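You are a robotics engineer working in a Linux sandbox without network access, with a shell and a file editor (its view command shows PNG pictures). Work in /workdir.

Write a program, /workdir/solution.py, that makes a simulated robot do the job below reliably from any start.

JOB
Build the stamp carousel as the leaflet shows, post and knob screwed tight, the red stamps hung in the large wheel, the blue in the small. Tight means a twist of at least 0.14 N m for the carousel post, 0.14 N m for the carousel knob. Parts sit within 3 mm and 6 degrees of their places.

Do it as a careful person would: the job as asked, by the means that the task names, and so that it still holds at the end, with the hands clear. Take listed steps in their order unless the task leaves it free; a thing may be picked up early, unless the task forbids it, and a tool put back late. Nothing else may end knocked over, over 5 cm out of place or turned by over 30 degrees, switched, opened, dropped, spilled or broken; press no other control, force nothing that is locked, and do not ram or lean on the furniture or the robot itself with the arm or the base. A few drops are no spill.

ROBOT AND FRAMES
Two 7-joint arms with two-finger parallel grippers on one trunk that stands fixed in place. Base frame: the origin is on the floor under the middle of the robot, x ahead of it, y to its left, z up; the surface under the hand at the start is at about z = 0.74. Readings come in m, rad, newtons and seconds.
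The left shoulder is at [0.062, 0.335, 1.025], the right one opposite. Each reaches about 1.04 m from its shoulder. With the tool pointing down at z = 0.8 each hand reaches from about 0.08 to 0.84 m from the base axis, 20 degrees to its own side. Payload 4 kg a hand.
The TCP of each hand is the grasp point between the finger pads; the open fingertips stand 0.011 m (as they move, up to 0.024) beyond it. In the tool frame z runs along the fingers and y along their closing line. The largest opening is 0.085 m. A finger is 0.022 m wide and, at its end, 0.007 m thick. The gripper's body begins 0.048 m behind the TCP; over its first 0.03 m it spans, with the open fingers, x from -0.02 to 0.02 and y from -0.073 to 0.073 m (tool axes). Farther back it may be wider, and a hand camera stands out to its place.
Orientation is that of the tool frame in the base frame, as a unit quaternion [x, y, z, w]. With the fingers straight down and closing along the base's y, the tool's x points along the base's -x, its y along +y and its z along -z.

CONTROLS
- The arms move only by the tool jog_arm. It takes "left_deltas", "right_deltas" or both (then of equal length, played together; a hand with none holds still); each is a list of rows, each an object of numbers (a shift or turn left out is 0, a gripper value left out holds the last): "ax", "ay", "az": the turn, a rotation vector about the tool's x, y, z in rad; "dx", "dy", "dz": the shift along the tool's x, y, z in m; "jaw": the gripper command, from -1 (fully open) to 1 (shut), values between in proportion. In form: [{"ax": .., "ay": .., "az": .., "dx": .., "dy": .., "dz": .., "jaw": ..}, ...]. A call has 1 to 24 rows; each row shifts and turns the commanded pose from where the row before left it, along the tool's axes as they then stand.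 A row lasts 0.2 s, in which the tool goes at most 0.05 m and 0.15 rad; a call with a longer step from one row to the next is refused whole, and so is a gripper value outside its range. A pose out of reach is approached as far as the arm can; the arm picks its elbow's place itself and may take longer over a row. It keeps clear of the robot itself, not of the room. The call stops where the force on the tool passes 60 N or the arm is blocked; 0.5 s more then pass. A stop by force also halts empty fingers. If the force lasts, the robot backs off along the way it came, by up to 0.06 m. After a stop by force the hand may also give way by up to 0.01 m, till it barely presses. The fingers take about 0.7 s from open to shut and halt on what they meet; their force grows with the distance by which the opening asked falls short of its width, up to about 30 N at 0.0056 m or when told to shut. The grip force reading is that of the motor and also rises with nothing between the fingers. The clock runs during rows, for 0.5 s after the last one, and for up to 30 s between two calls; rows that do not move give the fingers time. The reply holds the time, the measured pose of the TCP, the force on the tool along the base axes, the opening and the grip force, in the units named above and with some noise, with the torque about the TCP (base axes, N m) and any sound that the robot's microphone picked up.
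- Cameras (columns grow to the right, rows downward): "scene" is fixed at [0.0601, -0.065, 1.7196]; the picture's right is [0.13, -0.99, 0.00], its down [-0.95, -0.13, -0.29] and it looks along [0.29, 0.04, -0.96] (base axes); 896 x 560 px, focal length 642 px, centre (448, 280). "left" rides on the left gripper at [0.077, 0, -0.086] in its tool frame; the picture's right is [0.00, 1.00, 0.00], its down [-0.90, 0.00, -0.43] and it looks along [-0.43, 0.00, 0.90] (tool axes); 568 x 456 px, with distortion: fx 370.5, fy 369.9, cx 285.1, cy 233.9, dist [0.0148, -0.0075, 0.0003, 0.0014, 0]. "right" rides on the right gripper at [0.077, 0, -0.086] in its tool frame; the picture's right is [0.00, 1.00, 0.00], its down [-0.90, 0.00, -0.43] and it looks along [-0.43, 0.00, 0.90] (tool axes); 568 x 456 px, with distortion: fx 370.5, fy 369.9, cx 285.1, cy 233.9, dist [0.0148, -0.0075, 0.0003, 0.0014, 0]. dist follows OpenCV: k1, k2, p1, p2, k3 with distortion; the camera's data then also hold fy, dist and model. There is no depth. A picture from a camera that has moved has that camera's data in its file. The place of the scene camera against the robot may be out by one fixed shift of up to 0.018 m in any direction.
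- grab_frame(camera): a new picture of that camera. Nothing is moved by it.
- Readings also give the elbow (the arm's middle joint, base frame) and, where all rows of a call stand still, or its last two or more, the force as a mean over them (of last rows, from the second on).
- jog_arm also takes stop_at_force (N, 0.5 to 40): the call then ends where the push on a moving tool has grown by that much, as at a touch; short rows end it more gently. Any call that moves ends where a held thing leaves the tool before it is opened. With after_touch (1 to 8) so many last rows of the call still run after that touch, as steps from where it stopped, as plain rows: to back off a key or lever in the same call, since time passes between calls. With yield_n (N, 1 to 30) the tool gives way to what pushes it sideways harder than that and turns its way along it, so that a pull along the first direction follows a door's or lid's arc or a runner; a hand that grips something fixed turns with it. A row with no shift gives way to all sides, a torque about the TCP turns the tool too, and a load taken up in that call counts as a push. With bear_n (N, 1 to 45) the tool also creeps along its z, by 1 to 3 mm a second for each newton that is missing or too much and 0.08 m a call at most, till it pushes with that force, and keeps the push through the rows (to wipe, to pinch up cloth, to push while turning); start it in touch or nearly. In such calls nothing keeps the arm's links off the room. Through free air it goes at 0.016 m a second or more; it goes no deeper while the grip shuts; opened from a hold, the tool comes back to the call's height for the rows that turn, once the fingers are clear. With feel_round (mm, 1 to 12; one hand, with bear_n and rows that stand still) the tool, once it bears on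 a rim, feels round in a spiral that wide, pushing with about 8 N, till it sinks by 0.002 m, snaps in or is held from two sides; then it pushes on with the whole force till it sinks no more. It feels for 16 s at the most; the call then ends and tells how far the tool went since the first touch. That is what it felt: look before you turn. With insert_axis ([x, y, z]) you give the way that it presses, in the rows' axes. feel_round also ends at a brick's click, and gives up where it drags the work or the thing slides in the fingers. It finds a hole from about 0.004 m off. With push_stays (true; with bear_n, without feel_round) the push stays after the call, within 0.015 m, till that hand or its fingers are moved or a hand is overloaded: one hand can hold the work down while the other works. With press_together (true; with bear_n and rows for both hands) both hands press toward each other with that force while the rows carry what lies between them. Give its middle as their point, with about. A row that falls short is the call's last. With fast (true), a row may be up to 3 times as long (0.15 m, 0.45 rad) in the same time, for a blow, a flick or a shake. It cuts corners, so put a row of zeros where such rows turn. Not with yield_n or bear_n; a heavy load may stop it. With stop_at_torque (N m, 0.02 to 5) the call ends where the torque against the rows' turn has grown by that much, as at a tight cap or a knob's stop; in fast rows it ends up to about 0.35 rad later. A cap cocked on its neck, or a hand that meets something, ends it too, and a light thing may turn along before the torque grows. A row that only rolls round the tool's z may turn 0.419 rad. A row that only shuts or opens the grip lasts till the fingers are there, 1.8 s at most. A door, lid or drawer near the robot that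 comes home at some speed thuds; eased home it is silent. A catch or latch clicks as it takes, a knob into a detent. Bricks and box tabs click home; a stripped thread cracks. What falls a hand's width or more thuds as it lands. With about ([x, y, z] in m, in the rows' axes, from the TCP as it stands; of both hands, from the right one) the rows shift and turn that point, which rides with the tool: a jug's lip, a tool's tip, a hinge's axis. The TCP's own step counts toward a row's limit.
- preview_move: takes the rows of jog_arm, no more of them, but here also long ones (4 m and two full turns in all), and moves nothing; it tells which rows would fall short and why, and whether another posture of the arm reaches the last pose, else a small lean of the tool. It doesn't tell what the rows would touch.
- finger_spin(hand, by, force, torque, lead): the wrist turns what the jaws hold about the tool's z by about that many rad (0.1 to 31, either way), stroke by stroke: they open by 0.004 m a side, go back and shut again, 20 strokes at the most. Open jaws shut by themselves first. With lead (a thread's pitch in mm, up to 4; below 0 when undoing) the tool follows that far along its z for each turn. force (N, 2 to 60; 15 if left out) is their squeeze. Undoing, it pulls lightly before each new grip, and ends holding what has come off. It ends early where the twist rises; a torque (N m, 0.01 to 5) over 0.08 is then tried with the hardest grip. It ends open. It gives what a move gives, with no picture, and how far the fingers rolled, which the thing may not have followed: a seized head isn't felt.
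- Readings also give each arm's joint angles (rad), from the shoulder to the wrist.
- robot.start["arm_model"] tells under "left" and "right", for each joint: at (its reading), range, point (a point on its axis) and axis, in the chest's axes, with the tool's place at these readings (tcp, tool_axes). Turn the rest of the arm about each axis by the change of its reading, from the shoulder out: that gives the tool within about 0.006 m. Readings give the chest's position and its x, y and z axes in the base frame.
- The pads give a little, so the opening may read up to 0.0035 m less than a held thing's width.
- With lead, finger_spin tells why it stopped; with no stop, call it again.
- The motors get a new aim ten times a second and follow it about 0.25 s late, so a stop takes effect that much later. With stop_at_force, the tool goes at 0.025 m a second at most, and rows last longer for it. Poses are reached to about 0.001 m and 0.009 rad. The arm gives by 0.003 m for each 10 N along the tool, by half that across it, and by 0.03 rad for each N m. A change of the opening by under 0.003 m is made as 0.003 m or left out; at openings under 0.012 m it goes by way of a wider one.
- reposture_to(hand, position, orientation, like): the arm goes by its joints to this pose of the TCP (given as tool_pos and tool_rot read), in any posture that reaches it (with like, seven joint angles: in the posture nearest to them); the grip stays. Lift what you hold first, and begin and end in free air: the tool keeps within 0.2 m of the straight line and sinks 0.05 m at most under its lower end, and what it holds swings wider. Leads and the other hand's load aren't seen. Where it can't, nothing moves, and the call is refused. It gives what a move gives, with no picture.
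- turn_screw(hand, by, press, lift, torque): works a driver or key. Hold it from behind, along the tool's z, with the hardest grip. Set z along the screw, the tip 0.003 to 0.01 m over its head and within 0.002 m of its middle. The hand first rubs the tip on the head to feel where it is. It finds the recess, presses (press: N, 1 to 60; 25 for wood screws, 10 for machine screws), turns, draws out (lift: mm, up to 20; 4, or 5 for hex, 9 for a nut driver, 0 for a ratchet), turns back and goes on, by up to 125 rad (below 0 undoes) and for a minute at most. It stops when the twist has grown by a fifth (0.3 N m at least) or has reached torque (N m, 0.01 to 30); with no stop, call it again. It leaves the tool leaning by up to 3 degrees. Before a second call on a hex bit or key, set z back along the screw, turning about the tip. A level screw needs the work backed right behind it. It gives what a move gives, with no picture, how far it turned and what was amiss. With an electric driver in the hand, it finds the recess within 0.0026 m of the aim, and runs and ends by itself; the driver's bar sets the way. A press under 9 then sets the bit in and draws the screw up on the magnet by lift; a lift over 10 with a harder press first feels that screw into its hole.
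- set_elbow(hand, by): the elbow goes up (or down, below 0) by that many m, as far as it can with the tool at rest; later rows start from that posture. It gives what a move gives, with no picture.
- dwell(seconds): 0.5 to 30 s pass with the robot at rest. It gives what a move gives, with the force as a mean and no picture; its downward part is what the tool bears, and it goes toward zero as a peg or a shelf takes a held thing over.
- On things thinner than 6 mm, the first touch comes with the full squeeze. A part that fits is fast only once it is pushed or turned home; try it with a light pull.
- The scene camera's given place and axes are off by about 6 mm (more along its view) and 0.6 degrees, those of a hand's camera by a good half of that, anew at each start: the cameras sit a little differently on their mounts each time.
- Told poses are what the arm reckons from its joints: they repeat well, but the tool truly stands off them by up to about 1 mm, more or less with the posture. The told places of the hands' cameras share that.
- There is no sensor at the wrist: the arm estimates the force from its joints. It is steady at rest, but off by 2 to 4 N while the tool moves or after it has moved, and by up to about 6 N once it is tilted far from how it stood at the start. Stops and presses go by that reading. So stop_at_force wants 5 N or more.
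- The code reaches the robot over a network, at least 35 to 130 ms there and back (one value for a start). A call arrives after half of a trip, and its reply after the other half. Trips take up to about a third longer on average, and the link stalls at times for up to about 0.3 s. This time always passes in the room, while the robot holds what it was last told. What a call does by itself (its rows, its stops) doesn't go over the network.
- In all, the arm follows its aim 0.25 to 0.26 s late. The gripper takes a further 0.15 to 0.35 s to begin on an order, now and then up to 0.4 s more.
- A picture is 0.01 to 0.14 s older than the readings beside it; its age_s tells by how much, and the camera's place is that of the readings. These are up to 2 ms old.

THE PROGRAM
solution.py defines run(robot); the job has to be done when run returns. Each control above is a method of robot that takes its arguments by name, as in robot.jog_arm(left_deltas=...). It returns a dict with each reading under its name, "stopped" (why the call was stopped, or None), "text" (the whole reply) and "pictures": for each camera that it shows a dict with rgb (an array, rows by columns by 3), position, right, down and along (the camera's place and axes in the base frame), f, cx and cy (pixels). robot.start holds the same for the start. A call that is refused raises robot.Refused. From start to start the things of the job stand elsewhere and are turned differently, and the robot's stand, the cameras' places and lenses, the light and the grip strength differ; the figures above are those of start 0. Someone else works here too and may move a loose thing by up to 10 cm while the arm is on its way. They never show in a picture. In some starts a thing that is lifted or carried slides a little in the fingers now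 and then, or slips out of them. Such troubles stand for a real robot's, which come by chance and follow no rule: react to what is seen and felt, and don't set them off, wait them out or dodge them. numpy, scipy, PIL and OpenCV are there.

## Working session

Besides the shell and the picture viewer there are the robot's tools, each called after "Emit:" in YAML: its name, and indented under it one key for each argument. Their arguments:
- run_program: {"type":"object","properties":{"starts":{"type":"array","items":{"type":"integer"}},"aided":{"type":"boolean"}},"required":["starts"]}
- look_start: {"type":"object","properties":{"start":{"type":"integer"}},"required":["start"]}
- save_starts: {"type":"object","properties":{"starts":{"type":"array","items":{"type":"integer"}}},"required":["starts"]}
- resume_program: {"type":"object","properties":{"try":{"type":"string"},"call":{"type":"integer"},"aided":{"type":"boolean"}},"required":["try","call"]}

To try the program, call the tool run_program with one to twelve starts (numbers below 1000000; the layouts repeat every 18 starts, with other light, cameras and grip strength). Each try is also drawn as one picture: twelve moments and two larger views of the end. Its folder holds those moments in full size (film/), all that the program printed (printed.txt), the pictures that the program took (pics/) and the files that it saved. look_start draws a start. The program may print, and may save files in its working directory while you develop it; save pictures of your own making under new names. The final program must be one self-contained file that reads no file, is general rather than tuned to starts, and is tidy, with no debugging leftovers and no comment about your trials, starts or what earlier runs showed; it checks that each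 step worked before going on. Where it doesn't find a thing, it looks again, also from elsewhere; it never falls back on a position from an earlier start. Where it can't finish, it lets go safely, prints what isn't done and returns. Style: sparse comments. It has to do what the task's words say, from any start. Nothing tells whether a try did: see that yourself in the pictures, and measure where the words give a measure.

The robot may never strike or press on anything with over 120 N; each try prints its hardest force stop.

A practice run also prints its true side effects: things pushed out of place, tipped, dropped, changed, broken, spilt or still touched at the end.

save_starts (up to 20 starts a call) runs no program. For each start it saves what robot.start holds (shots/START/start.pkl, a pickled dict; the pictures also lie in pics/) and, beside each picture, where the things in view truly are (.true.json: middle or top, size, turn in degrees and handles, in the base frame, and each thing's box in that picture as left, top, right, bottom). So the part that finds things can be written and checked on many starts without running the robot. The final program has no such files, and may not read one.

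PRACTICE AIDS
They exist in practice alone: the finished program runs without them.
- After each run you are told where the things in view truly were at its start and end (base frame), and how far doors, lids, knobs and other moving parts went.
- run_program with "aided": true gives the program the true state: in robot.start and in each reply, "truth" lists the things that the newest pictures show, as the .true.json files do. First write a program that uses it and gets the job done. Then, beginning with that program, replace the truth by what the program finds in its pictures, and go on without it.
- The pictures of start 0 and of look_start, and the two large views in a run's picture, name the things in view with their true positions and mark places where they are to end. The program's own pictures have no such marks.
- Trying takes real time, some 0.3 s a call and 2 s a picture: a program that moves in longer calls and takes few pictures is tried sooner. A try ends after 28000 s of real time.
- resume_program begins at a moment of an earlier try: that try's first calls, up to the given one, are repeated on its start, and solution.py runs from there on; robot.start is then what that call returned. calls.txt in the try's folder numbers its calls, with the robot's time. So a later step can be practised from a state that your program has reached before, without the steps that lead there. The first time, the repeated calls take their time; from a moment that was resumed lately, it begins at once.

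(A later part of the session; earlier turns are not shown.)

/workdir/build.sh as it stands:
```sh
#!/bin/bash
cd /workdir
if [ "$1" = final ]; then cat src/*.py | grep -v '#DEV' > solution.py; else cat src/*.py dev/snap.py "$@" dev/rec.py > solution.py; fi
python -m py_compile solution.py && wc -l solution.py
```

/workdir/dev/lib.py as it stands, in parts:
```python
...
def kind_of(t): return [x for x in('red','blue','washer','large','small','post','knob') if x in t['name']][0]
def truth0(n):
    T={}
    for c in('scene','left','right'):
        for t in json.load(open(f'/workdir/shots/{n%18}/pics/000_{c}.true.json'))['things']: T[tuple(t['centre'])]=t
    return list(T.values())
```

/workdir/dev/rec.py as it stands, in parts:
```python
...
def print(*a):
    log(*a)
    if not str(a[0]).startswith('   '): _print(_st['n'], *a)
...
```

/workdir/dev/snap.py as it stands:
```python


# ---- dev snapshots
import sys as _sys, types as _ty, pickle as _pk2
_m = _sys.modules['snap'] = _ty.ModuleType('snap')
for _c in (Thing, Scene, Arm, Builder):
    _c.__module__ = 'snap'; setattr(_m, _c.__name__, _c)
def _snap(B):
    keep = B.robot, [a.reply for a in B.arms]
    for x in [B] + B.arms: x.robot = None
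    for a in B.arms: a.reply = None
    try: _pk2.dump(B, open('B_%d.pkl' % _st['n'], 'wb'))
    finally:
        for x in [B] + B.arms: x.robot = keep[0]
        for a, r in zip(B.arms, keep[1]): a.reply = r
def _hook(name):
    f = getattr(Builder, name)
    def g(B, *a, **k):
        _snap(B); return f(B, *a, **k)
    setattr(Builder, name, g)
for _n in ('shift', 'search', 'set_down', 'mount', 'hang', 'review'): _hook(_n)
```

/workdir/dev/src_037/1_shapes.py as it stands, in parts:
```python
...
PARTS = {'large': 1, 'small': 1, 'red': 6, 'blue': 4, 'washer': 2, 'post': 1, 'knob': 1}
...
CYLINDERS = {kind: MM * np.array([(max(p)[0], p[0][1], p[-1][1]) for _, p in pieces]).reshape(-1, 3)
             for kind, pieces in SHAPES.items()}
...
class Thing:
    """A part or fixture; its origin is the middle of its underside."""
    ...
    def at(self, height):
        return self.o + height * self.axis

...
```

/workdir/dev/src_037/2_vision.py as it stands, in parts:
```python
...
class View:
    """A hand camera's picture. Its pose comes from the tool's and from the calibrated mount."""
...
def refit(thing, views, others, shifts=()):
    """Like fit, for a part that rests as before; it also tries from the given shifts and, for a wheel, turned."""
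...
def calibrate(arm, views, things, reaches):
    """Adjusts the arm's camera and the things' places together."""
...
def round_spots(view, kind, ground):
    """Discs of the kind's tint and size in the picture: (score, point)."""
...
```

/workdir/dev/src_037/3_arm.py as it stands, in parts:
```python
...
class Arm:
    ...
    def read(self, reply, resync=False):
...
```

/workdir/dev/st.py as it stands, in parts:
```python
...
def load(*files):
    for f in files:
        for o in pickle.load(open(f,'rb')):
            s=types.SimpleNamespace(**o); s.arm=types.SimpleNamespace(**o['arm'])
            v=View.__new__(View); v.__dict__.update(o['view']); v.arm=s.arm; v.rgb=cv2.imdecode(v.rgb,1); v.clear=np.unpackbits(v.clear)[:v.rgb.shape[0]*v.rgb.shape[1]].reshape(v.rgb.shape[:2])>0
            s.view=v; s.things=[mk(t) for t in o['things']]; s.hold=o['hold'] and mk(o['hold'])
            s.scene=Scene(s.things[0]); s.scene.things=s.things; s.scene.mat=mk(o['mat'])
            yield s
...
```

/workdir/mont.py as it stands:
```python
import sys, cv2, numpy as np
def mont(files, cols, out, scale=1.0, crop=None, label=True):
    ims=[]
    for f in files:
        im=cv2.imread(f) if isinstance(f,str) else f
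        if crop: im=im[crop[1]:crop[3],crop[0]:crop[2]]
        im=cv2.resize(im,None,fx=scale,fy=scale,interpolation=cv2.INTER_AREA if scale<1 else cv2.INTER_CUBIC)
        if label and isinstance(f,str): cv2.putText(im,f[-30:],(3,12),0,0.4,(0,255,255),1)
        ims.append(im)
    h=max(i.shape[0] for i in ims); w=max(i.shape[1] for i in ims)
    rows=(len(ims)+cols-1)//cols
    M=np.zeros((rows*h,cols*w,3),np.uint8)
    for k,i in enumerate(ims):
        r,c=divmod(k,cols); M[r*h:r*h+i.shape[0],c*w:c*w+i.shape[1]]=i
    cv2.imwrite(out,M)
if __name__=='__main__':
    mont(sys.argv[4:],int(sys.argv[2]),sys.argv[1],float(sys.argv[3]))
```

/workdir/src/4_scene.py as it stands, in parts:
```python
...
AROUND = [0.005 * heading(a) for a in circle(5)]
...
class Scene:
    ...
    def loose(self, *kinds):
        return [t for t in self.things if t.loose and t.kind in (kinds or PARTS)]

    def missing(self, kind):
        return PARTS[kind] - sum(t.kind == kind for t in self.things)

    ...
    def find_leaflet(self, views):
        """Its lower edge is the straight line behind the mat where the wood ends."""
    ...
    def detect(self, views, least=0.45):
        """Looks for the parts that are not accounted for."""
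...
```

Emit:
run_program:
  starts: [1021,1039,1111,1129,1147,1165]
  aided: true

```text
start 1021: the program ran to its end; ended at 141 s after 95 calls; force stops 0; side effects: none; picture: runs/039_start1021/film.png
truly, at the start (base frame, m): brass washer middle [0.538, -0.085, 0.759], turned -90.0 degrees; large wheel middle [0.571, 0.27, 0.76], turned -90.0 degrees; red knob stamp middle [0.463, 0.475, 0.771], turned 74.0 degrees; red knob stamp middle [0.375, 0.142, 0.78], turned -20.0 degrees; red knob stamp middle [0.404, 0.264, 0.78], turned -49.0 degrees; red knob stamp middle [0.415, 0.375, 0.771], turned -26.0 degrees; red knob stamp middle [0.41, -0.061, 0.78], turned 70.0 degrees; red knob stamp middle [0.423, -0.108, 0.78], turned 166.0 degrees; brass washer middle [0.478, -0.085, 0.759], turned -90.0 degrees; small wheel middle [0.583, -0.175, 0.76], turned -90.0 degrees; blue knob stamp middle [0.371, -0.224, 0.78], turned -27.0 degrees; blue knob stamp middle [0.362, -0.069, 0.78], turned 67.0 degrees; blue knob stamp middle [0.629, -0.024, 0.78], turned 99.0 degrees; blue knob stamp middle [0.501, -0.232, 0.78], turned -99.0 degrees; carousel post middle [0.613, -0.08, 0.806], turned 90.0 degrees; carousel knob middle [0.723, 0.022, 0.758], turned 84.0 degrees
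truly, at the end (base frame, m): brass washer middle [0.538, -0.085, 0.759], turned -90.0 degrees; large wheel middle [0.571, 0.27, 0.76], turned -90.0 degrees; red knob stamp middle [0.463, 0.475, 0.771], turned 74.0 degrees; red knob stamp middle [0.375, 0.142, 0.78], turned -20.0 degrees; red knob stamp middle [0.404, 0.264, 0.78], turned -49.0 degrees; red knob stamp middle [0.415, 0.375, 0.771], turned -26.0 degrees; red knob stamp middle [0.41, -0.061, 0.78], turned 70.0 degrees; red knob stamp middle [0.423, -0.108, 0.78], turned 166.0 degrees; brass washer middle [0.478, -0.085, 0.759], turned -90.0 degrees; small wheel middle [0.583, -0.175, 0.76], turned -90.0 degrees; blue knob stamp middle [0.371, -0.224, 0.78], turned -27.0 degrees; blue knob stamp middle [0.362, -0.069, 0.78], turned 67.0 degrees; blue knob stamp middle [0.629, -0.024, 0.78], turned 99.0 degrees; blue knob stamp middle [0.501, -0.232, 0.78], turned -99.0 degrees; carousel post middle [0.613, -0.08, 0.806], turned 90.0 degrees; carousel knob middle [0.386, 0.019, 0.765], turned -110.0 degrees
94 True []
real 213 cpu 26

start 1039: the program ran to its end; ended at 140 s after 95 calls; force stops 0; side effects: none; picture: runs/039_start1039/film.png
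truly, at the start (base frame, m): brass washer middle [0.538, -0.085, 0.759], turned -90.0 degrees; large wheel middle [0.571, 0.27, 0.76], turned -90.0 degrees; red knob stamp middle [0.463, 0.475, 0.771], turned 74.0 degrees; red knob stamp middle [0.375, 0.142, 0.78], turned -20.0 degrees; red knob stamp middle [0.404, 0.264, 0.78], turned -49.0 degrees; red knob stamp middle [0.415, 0.375, 0.771], turned -26.0 degrees; red knob stamp middle [0.41, -0.061, 0.78], turned 70.0 degrees; red knob stamp middle [0.423, -0.108, 0.78], turned 166.0 degrees; brass washer middle [0.478, -0.085, 0.759], turned -90.0 degrees; small wheel middle [0.583, -0.175, 0.76], turned -90.0 degrees; blue knob stamp middle [0.371, -0.224, 0.78], turned -27.0 degrees; blue knob stamp middle [0.362, -0.069, 0.78], turned 67.0 degrees; blue knob stamp middle [0.629, -0.024, 0.78], turned 99.0 degrees; blue knob stamp middle [0.501, -0.232, 0.78], turned -99.0 degrees; carousel post middle [0.613, -0.08, 0.806], turned 90.0 degrees; carousel knob middle [0.723, 0.022, 0.758], turned 84.0 degrees
truly, at the end (base frame, m): brass washer middle [0.538, -0.085, 0.759], turned -90.0 degrees; large wheel middle [0.571, 0.27, 0.76], turned -90.0 degrees; red knob stamp middle [0.463, 0.475, 0.771], turned 74.0 degrees; red knob stamp middle [0.375, 0.142, 0.78], turned -20.0 degrees; red knob stamp middle [0.404, 0.264, 0.78], turned -49.0 degrees; red knob stamp middle [0.415, 0.375, 0.771], turned -26.0 degrees; red knob stamp middle [0.41, -0.061, 0.78], turned 70.0 degrees; red knob stamp middle [0.423, -0.108, 0.78], turned 166.0 degrees; brass washer middle [0.478, -0.085, 0.759], turned -90.0 degrees; small wheel middle [0.583, -0.175, 0.76], turned -90.0 degrees; blue knob stamp middle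 [0.371, -0.224, 0.78], turned -27.0 degrees; blue knob stamp middle [0.362, -0.069, 0.78], turned 67.0 degrees; blue knob stamp middle [0.629, -0.024, 0.78], turned 99.0 degrees; blue knob stamp middle [0.501, -0.232, 0.78], turned -99.0 degrees; carousel post middle [0.613, -0.08, 0.806], turned 90.0 degrees; carousel knob middle [0.464, -0.18, 0.765], turned -162.0 degrees
94 True []
real 225 cpu 24

start 1111: the program ran to its end; ended at 137 s after 95 calls; force stops 0; side effects: none; picture: runs/039_start1111/film.png
truly, at the start (base frame, m): brass washer middle [0.538, -0.085, 0.759], turned -90.0 degrees; large wheel middle [0.571, 0.27, 0.76], turned -90.0 degrees; red knob stamp middle [0.463, 0.475, 0.771], turned 74.0 degrees; red knob stamp middle [0.375, 0.142, 0.78], turned -20.0 degrees; red knob stamp middle [0.404, 0.264, 0.78], turned -49.0 degrees; red knob stamp middle [0.415, 0.375, 0.771], turned -26.0 degrees; red knob stamp middle [0.41, -0.061, 0.78], turned 70.0 degrees; red knob stamp middle [0.423, -0.108, 0.78], turned 166.0 degrees; brass washer middle [0.478, -0.085, 0.759], turned -90.0 degrees; small wheel middle [0.583, -0.175, 0.76], turned -90.0 degrees; blue knob stamp middle [0.371, -0.224, 0.78], turned -27.0 degrees; blue knob stamp middle [0.362, -0.069, 0.78], turned 67.0 degrees; blue knob stamp middle [0.629, -0.024, 0.78], turned 99.0 degrees; blue knob stamp middle [0.501, -0.232, 0.78], turned -99.0 degrees; carousel post middle [0.613, -0.08, 0.806], turned 90.0 degrees; carousel knob middle [0.723, 0.022, 0.758], turned 84.0 degrees
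truly, at the end (base frame, m): brass washer middle [0.538, -0.085, 0.759], turned -90.0 degrees; large wheel middle [0.571, 0.27, 0.76], turned -90.0 degrees; red knob stamp middle [0.463, 0.475, 0.771], turned 74.0 degrees; red knob stamp middle [0.375, 0.142, 0.78], turned -20.0 degrees; red knob stamp middle [0.415, 0.375, 0.771], turned -26.0 degrees; red knob stamp middle [0.41, -0.061, 0.78], turned 70.0 degrees; red knob stamp middle [0.423, -0.108, 0.78], turned 166.0 degrees; brass washer middle [0.478, -0.085, 0.759], turned -90.0 degrees; small wheel middle [0.583, -0.175, 0.76], turned -90.0 degrees; blue knob stamp middle [0.371, -0.224, 0.78], turned -27.0 degrees; blue knob stamp middle [0.362, -0.069, 0.78], turned 67.0 degrees; blue knob stamp middle [0.629, -0.024, 0.78], turned 99.0 degrees; blue knob stamp middle [0.501, -0.232, 0.78], turned -99.0 degrees; carousel post middle [0.613, -0.08, 0.806], turned 90.0 degrees; carousel knob middle [0.387, 0.017, 0.765], turned -142.0 degrees; folded yellow t-shirt middle [0.513, -0.384, 0.771], turned -89.0 degrees
94 True []
real 222 cpu 23

start 1129: the program ran to its end; ended at 139 s after 95 calls; force stops 0; side effects: none; picture: runs/039_start1129/film.png
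truly, at the start (base frame, m): brass washer middle [0.538, -0.085, 0.759], turned -90.0 degrees; large wheel middle [0.571, 0.27, 0.76], turned -90.0 degrees; red knob stamp middle [0.463, 0.475, 0.771], turned 74.0 degrees; red knob stamp middle [0.375, 0.142, 0.78], turned -20.0 degrees; red knob stamp middle [0.404, 0.264, 0.78], turned -49.0 degrees; red knob stamp middle [0.415, 0.375, 0.771], turned -26.0 degrees; red knob stamp middle [0.41, -0.061, 0.78], turned 70.0 degrees; red knob stamp middle [0.423, -0.108, 0.78], turned 166.0 degrees; brass washer middle [0.478, -0.085, 0.759], turned -90.0 degrees; small wheel middle [0.583, -0.175, 0.76], turned -90.0 degrees; blue knob stamp middle [0.371, -0.224, 0.78], turned -27.0 degrees; blue knob stamp middle [0.362, -0.069, 0.78], turned 67.0 degrees; blue knob stamp middle [0.629, -0.024, 0.78], turned 99.0 degrees; blue knob stamp middle [0.501, -0.232, 0.78], turned -99.0 degrees; carousel post middle [0.613, -0.08, 0.806], turned 90.0 degrees; carousel knob middle [0.723, 0.022, 0.758], turned 84.0 degrees
truly, at the end (base frame, m): brass washer middle [0.538, -0.085, 0.759], turned -90.0 degrees; large wheel middle [0.571, 0.27, 0.76], turned -90.0 degrees; red knob stamp middle [0.463, 0.475, 0.771], turned 74.0 degrees; red knob stamp middle [0.375, 0.142, 0.78], turned -20.0 degrees; red knob stamp middle [0.404, 0.264, 0.78], turned -49.0 degrees; red knob stamp middle [0.415, 0.375, 0.771], turned -26.0 degrees; red knob stamp middle [0.41, -0.061, 0.78], turned 70.0 degrees; red knob stamp middle [0.423, -0.108, 0.78], turned 166.0 degrees; brass washer middle [0.478, -0.085, 0.759], turned -90.0 degrees; small wheel middle [0.583, -0.175, 0.76], turned -90.0 degrees; blue knob stamp middle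 [0.371, -0.224, 0.78], turned -27.0 degrees; blue knob stamp middle [0.362, -0.069, 0.78], turned 67.0 degrees; blue knob stamp middle [0.629, -0.024, 0.78], turned 99.0 degrees; blue knob stamp middle [0.501, -0.232, 0.78], turned -99.0 degrees; carousel post middle [0.613, -0.08, 0.806], turned 90.0 degrees; carousel knob middle [0.385, 0.023, 0.765], turned -157.0 degrees
94 True []
real 211 cpu 26

start 1147: the program ran to its end; ended at 136 s after 95 calls; force stops 0; side effects: none; picture: runs/039_start1147/film.png
truly, at the start (base frame, m): brass washer middle [0.538, -0.085, 0.759], turned -90.0 degrees; large wheel middle [0.571, 0.27, 0.76], turned -90.0 degrees; red knob stamp middle [0.463, 0.475, 0.771], turned 74.0 degrees; red knob stamp middle [0.375, 0.142, 0.78], turned -20.0 degrees; red knob stamp middle [0.404, 0.264, 0.78], turned -49.0 degrees; red knob stamp middle [0.415, 0.375, 0.771], turned -26.0 degrees; red knob stamp middle [0.41, -0.061, 0.78], turned 70.0 degrees; red knob stamp middle [0.423, -0.108, 0.78], turned 166.0 degrees; brass washer middle [0.478, -0.085, 0.759], turned -90.0 degrees; small wheel middle [0.583, -0.175, 0.76], turned -90.0 degrees; blue knob stamp middle [0.371, -0.224, 0.78], turned -27.0 degrees; blue knob stamp middle [0.362, -0.069, 0.78], turned 67.0 degrees; blue knob stamp middle [0.629, -0.024, 0.78], turned 99.0 degrees; blue knob stamp middle [0.501, -0.232, 0.78], turned -99.0 degrees; carousel post middle [0.613, -0.08, 0.806], turned 90.0 degrees; carousel knob middle [0.723, 0.022, 0.758], turned 84.0 degrees
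truly, at the end (base frame, m): brass washer middle [0.538, -0.085, 0.759], turned -90.0 degrees; large wheel middle [0.571, 0.27, 0.76], turned -90.0 degrees; red knob stamp middle [0.463, 0.475, 0.771], turned 74.0 degrees; red knob stamp middle [0.375, 0.142, 0.78], turned -20.0 degrees; red knob stamp middle [0.404, 0.264, 0.78], turned -49.0 degrees; red knob stamp middle [0.415, 0.375, 0.771], turned -26.0 degrees; red knob stamp middle [0.41, -0.061, 0.78], turned 70.0 degrees; red knob stamp middle [0.423, -0.108, 0.78], turned 166.0 degrees; brass washer middle [0.478, -0.085, 0.759], turned -90.0 degrees; small wheel middle [0.583, -0.175, 0.76], turned -90.0 degrees; blue knob stamp middle [0.371, -0.224, 0.78], turned -27.0 degrees; blue knob stamp middle [0.362, -0.069, 0.78], turned 67.0 degrees; blue knob stamp middle [0.629, -0.024, 0.78], turned 99.0 degrees; blue knob stamp middle [0.501, -0.232, 0.78], turned -99.0 degrees; carousel post middle [0.613, -0.08, 0.806], turned 90.0 degrees; carousel knob middle [0.388, 0.016, 0.765], turned -151.0 degrees
94 True []
real 228 cpu 24

start 1165: the program ran to its end; ended at 138 s after 95 calls; force stops 0; side effects: none; picture: runs/039_start1165/film.png
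truly, at the start (base frame, m): brass washer middle [0.538, -0.085, 0.759], turned -90.0 degrees; large wheel middle [0.571, 0.27, 0.76], turned -90.0 degrees; red knob stamp middle [0.463, 0.475, 0.771], turned 74.0 degrees; red knob stamp middle [0.375, 0.142, 0.78], turned -20.0 degrees; red knob stamp middle [0.404, 0.264, 0.78], turned -49.0 degrees; red knob stamp middle [0.415, 0.375, 0.771], turned -26.0 degrees; red knob stamp middle [0.41, -0.061, 0.78], turned 70.0 degrees; red knob stamp middle [0.423, -0.108, 0.78], turned 166.0 degrees; brass washer middle [0.478, -0.085, 0.759], turned -90.0 degrees; small wheel middle [0.583, -0.175, 0.76], turned -90.0 degrees; blue knob stamp middle [0.371, -0.224, 0.78], turned -27.0 degrees; blue knob stamp middle [0.362, -0.069, 0.78], turned 67.0 degrees; blue knob stamp middle [0.629, -0.024, 0.78], turned 99.0 degrees; blue knob stamp middle [0.501, -0.232, 0.78], turned -99.0 degrees; carousel post middle [0.613, -0.08, 0.806], turned 90.0 degrees; carousel knob middle [0.723, 0.022, 0.758], turned 84.0 degrees
truly, at the end (base frame, m): brass washer middle [0.538, -0.085, 0.759], turned -90.0 degrees; large wheel middle [0.571, 0.27, 0.76], turned -90.0 degrees; red knob stamp middle [0.463, 0.475, 0.771], turned 74.0 degrees; red knob stamp middle [0.375, 0.142, 0.78], turned -20.0 degrees; red knob stamp middle [0.404, 0.264, 0.78], turned -49.0 degrees; red knob stamp middle [0.415, 0.375, 0.771], turned -26.0 degrees; red knob stamp middle [0.41, -0.061, 0.78], turned 70.0 degrees; red knob stamp middle [0.423, -0.108, 0.78], turned 166.0 degrees; brass washer middle [0.478, -0.085, 0.759], turned -90.0 degrees; small wheel middle [0.583, -0.175, 0.76], turned -90.0 degrees; blue knob stamp middle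 [0.371, -0.224, 0.78], turned -27.0 degrees; blue knob stamp middle [0.362, -0.069, 0.78], turned 67.0 degrees; blue knob stamp middle [0.629, -0.024, 0.78], turned 99.0 degrees; blue knob stamp middle [0.501, -0.232, 0.78], turned -99.0 degrees; carousel post middle [0.613, -0.08, 0.806], turned 90.0 degrees; carousel knob middle [0.385, 0.021, 0.765], turned -144.0 degrees
94 True []
real 227 cpu 23
```

```bash
cd /workdir && cat dev/lib.py; ls -d runs/03[0-9]_* | tr '\n' ' '; nproc; ls runs/036_start*/ | head -20
```

```text
import pickle,json,time,sys,glob,re
import numpy as np, cv2
sys.path.insert(0,'/workdir')
from mont import mont
np.set_printoptions(precision=3, suppress=True, linewidth=220)
def records(d):
    out=[]
    with open(d+'/rec.pkl','rb') as f:
        while True:
            try: n,k,r=pickle.load(f)
            except Exception: break
            if r.get('pictures'): r['pictures']={c:dict(P,rgb=cv2.imdecode(P['rgb'],1)) for c,P in r['pictures'].items()}
            out.append((n,k,r))
    return out
def kind_of(t): return [x for x in('red','blue','washer','large','small','post','knob') if x in t['name']][0]
def truth0(n):
    T={}
    for c in('scene','left','right'):
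        for t in json.load(open(f'/workdir/shots/{n%18}/pics/000_{c}.true.json'))['things']: T[tuple(t['centre'])]=t
    return list(T.values())
runs/030_start300 runs/030_start301 runs/030_start302 runs/030_start303 runs/030_start304 runs/030_start305 runs/030_start306 runs/030_start307 runs/030_start308 runs/030_start309 runs/030_start310 runs/030_start311 runs/031_start142 runs/031_start143 runs/031_start144 runs/031_start145 runs/031_start146 runs/031_start147 runs/031_start148 runs/031_start149 runs/031_start150 runs/031_start151 runs/031_start152 runs/031_start153 runs/032_start154 runs/032_start155 runs/032_start157 runs/032_start159 runs/032_start160 runs/032_start161 runs/032_start162 runs/032_start164 runs/032_start165 runs/032_start167 runs/032_start168 runs/032_start171 runs/033_start171 runs/034_start171 runs/035_start171 runs/036_start163 runs/036_start171 runs/036_start173 runs/036_start174 runs/036_start175 runs/036_start176 runs/036_start177 runs/036_start178 runs/036_start179 runs/036_start181 runs/036_start189 runs/036_start207 runs/037_start312 runs/037_start313 runs/037_start314 runs/037_start315 runs/037_start316 runs/037_start317 runs/037_start318 runs/037_start319 runs/037_start320 runs/037_start321 runs/037_start322 runs/037_start323 runs/038_start1021 runs/038_start1039 runs/038_start1057 runs/038_start1075 runs/038_start1093 runs/038_start319 runs/039_start1021 runs/039_start1039 runs/039_start1111 runs/039_start1129 runs/039_start1147 runs/039_start1165 2
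runs/036_start163/:
B_114.pkl
B_132.pkl
B_149.pkl
B_167.pkl
B_185.pkl
B_204.pkl
B_213.pkl
B_222.pkl
B_239.pkl
B_279.pkl
B_302.pkl
B_325.pkl
B_342.pkl
B_360.pkl
B_378.pkl
B_396.pkl
B_40.pkl
B_443.pkl
B_452.pkl
```

```bash
cd /workdir && cat > dev/t_survey.py <<'E'
exec(open('dev/lib.py').read())
SRC=sys.argv[1]
exec(''.join(open(f).read() for f in sorted(glob.glob(SRC+'/[1-4]*.py'))))
for d in sys.argv[2:]:
    R=[]
    with open(d+'/rec.pkl','rb') as f:
        g=0
        while g<13:
            n,k,r=pickle.load(f)
            if isinstance(r,dict) and r.get('pictures'): r['pictures']={c:dict(P,rgb=cv2.imdecode(P['rgb'],1)) for c,P in r['pictures'].items()}
            R.append((n,k,r)); g+= n=='grab_frame'
    n=int(d.split('start')[1])
    class rb: start=R[0][2]
    arms={s:Arm(rb,s) for s in('left','right')}; views=[]
    for nm,k,r in R[1:]:
        if nm=='grab_frame': views.append(View(r['pictures'][k['camera']],arms[k['camera']]))
        elif isinstance(r,dict) and 'left_tool_pos' in r:
            for a in arms.values(): a.read(r)
    t0=time.process_time()
    s,p=max(round_spots(views[0],'base',.749),key=lambda s:s[0])
    S=Scene(refit(Thing('base',np.r_[p[:2],.749]),views[:1],[],2*np.array(AROUND))); views=views[1:]
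    own={a:[v for v in views if v.arm is a] for a in arms.values()}
    for a in own: calibrate(a,own[a],[S.base,S.mat],(12,8,5,3,2))
    S.find_leaflet(views); S.detect(views); t1=time.process_time()
    for a in own: calibrate(a,own[a],[S.mat]+S.things,(3,2,1.5))
    T=truth0(n); errs=[]; bad=[]
    for t in S.loose():
        c=t.at(CYLINDERS[t.kind][:,2].max()/2); tr=min([x for x in T if kind_of(x)==t.kind] if 0 else [x for x in T if t.kind in x['name']],key=lambda x:np.linalg.norm(c-x['centre']))
        e=(c-tr['centre'])*1000; errs.append(e)
        if np.linalg.norm(e)>3 or tr['tilt'] or t.tilt>.01: bad.append((t.kind,str(e.round(0)),round(np.degrees(t.tilt)),tr['tilt'],round(float(t.support),2)))
    print(d[5:],n%18,'t',round(t1-t0,1),'miss',[k for k in PARTS if S.missing(k)],*bad,flush=True)
E
D=$(ls -d runs/031_* runs/032_* runs/036_*)
(OMP_NUM_THREADS=1 python dev/t_survey.py dev/src_037 $D > dev/sv_old.txt 2>&1 &) ; OMP_NUM_THREADS=1 timeout 560 python dev/t_survey.py src $D > dev/sv_new.txt 2>&1; sleep 5; paste -d'\n' dev/sv_old.txt dev/sv_new.txt | cut -c1-220
```

```text
031_start142 16 t 5.4 miss []
031_start142 16 t 4.5 miss []
031_start143 17 t 4.5 miss [] ('red', '[-0.  4.  0.]', 0, 0, 0.81) ('red', '[-1.  3.  0.]', 0, 0, 0.8)
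031_start143 17 t 5.5 miss [] ('red', '[-0.  4.  0.]', 0, 0, 0.81) ('red', '[-1.  3.  0.]', 0, 0, 0.8)
031_start144 0 t 4.9 miss [] ('large', '[ 2.  2. -0.]', 0, 0, 0.89) ('red', '[1. 1. 0.]', 94, 94, 0.73) ('blue', '[1. 0. 2.]', 92, 91, 0.79)
031_start144 0 t 7.6 miss [] ('large', '[ 2.  2. -0.]', 0, 0, 0.89) ('red', '[1. 1. 1.]', 94, 94, 0.73) ('blue', '[1. 0. 2.]', 92, 91, 0.79)
031_start145 1 t 4.7 miss [] ('blue', '[-1. -1.  1.]', 90, 91, 0.77)
031_start145 1 t 5.1 miss [] ('blue', '[-1. -1.  1.]', 91, 91, 0.77)
031_start146 2 t 4.5 miss []
031_start146 2 t 5.4 miss []
031_start147 3 t 5.0 miss []
031_start147 3 t 3.8 miss []
031_start148 4 t 3.4 miss []
031_start148 4 t 4.7 miss []
031_start149 5 t 4.6 miss [] ('red', '[ 2. -0. -2.]', 94, 94, 0.8)
031_start149 5 t 7.3 miss [] ('red', '[ 2. -0. -2.]', 94, 94, 0.81)
031_start150 6 t 4.6 miss []
031_start150 6 t 6.2 miss []
031_start151 7 t 3.7 miss []
031_start151 7 t 4.8 miss []
031_start152 8 t 3.8 miss []
031_start152 8 t 4.7 miss []
031_start153 9 t 4.8 miss [] ('red', '[-0.  0.  1.]', 63, 62, 0.84) ('red', '[-1.  2.  0.]', 94, 94, 0.76)
031_start153 9 t 4.9 miss [] ('red', '[-0.  0.  1.]', 63, 62, 0.85) ('red', '[-1.  2.  0.]', 94, 94, 0.76)
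032_start154 10 t 3.7 miss []
032_start154 10 t 4.2 miss []
032_start155 11 t 3.7 miss []
032_start155 11 t 4.3 miss []
032_start157 13 t 4.0 miss [] ('knob', '[ 2. -0.  2.]', 120, 117, 0.73)
032_start157 13 t 4.2 miss [] ('knob', '[ 3. -0.  1.]', 136, 117, 0.74)
032_start159 15 t 3.6 miss []
032_start159 15 t 4.0 miss []
032_start160 16 t 4.2 miss []
032_start160 16 t 5.8 miss []
032_start161 17 t 3.4 miss []
032_start161 17 t 3.8 miss []
032_start162 0 t 4.4 miss [] ('red', '[-0.  1.  1.]', 94, 94, 0.74) ('blue', '[ 0. -0.  2.]', 91, 91, 0.86)
032_start162 0 t 5.0 miss [] ('red', '[-0.  1.  1.]', 94, 94, 0.74) ('blue', '[ 1. -0.  0.]', 91, 91, 0.85)
032_start164 2 t 3.3 miss []
032_start164 2 t 4.1 miss []
032_start165 3 t 3.6 miss []
032_start165 3 t 4.0 miss []
032_start167 5 t 4.2 miss [] ('red', '[ 1. -1.  1.]', 94, 94, 0.79)
032_start167 5 t 6.2 miss [] ('red', '[ 1. -1.  0.]', 94, 94, 0.8)
032_start168 6 t 3.7 miss []
032_start168 6 t 3.9 miss []
032_start171 9 t 4.7 miss [] ('red', '[-1.  4. -0.]', 94, 94, 0.77) ('red', '[-1.  1.  1.]', 62, 62, 0.76)
032_start171 9 t 6.1 miss [] ('red', '[-1.  4. -0.]', 94, 94, 0.77) ('red', '[-1.  1.  1.]', 62, 62, 0.75)
036_start163 1 t 6.2 miss [] ('blue', '[-1. -0.  0.]', 91, 91, 0.7)
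036_start163 1 t 10.3 miss [] ('blue', '[-1. -0.  0.]', 91, 91, 0.7)
036_start171 9 t 4.8 miss [] ('red', '[-1.  3.  1.]', 94, 94, 0.75) ('red', '[-1.  1.  2.]', 63, 62, 0.71)
036_start171 9 t 5.5 miss [] ('red', '[-1.  3.  1.]', 94, 94, 0.75) ('red', '[-1.  2.  2.]', 63, 62, 0.71)
036_start173 11 t 3.7 miss []
036_start173 11 t 3.7 miss []
036_start174 12 t 3.8 miss [] ('red', '[-0.  0.  2.]', 94, 94, 0.78)
036_start174 12 t 4.3 miss [] ('red', '[-0.  0.  2.]', 94, 94, 0.78)
036_start175 13 t 6.4 miss [] ('knob', '[-4. -5. -7.]', 68, 117, 0.54)
036_start175 13 t 4.3 miss [] ('knob', '[ 2. -1.  1.]', 129, 117, 0.79)
036_start176 14 t 3.3 miss []
036_start176 14 t 3.9 miss []
036_start177 15 t 3.8 miss []
036_start177 15 t 4.0 miss []
036_start178 16 t 3.9 miss []
036_start178 16 t 3.8 miss []
036_start179 17 t 3.6 miss []
036_start179 17 t 3.9 miss []
036_start181 1 t 3.5 miss [] ('blue', '[-1. -1. -0.]', 90, 91, 0.78)
036_start181 1 t 4.2 miss [] ('blue', '[-1. -1. -0.]', 90, 91, 0.78)
036_start189 9 t 3.9 miss [] ('red', '[-0.  1.  2.]', 63, 62, 0.77) ('red', '[-0.  1. -1.]', 93, 94, 0.72)
036_start189 9 t 5.7 miss [] ('red', '[-0.  1.  2.]', 63, 62, 0.78) ('red', '[-0.  1. -1.]', 93, 94, 0.73)
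036_start207 9 t 3.9 miss [] ('red', '[-0.  1.  0.]', 63, 62, 0.8) ('red', '[-1.  1.  1.]', 94, 94, 0.76)
036_start207 9 t 5.5 miss [] ('red', '[-0.  1.  0.]', 63, 62, 0.81) ('red', '[-1.  1.  1.]', 94, 94, 0.76)
```

```bash
cd /workdir && ./build.sh final && awk 'length>120' solution.py; grep -n -e DEV -e 'log(' -e truth -e 'open(' solution.py; python -m pyflakes solution.py 2>&1 | head; cp solution.py dev/final_040.py; rm -rf dev/src_040; cp -r src dev/src_040; diff dev/final_037.py solution.py
```

```text
1681 solution.py
242:        layers = np.dstack([np.log(self.rgb + np.float32(12)) @ np.float32(TINTS[tint]), self.clear.astype(np.float32)])
291:    fall = -gaussian_filter1d(np.log(profile + 12), 2, axis=1, order=1)
python3.13: No module named pyflakes
757c757,758
<         def best(guesses, count, freedom):
---
>         def best(shifts, tilts, count, freedom):
>             guesses = (t for shift in shifts for t in self.guesses(kind, view, spot + shift, tilts))
760,765c761,767
<             return [fit(t, views, others, freedom, (5, 3, 1.5)) for t in ranked[:count]]
<         fits = best(self.guesses(kind, view, spot, [0]), 2, standing(kind))
<         if max((t.support for t in fits), default=0) < 0.6:
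<             tipped = best(self.guesses(kind, view, spot, LYING.get(kind, [0])), 6, TIPPED)
<             fits += [t for t in tipped if t.tilt > 0.04
<                      and self.floor(t.points).min() - 0.004 < t.bottom < self.floor(t.points).max() + 0.011]
---
>             return [fit(t, views, others, freedom, (5, 5, 3, 3, 1.5, 1.5)) for t in ranked[:count]]
>         fits = best([0], [0], 2, standing(kind))
>         # A shadow may have put the spot off the part.
>         for shifts, promising, enough in (([0], 0, 0.6), (1.4 * np.array(AROUND), 0.25, 0.65)):
>             if promising <= max((t.support for t in fits), default=0) < enough:
>                 fits += [t for t in best(shifts, LYING.get(kind, [0]), 6, TIPPED) if t.tilt > 0.04
>                          and self.floor(t.points).min() - 0.004 < t.bottom < self.floor(t.points).max() + 0.011]
```

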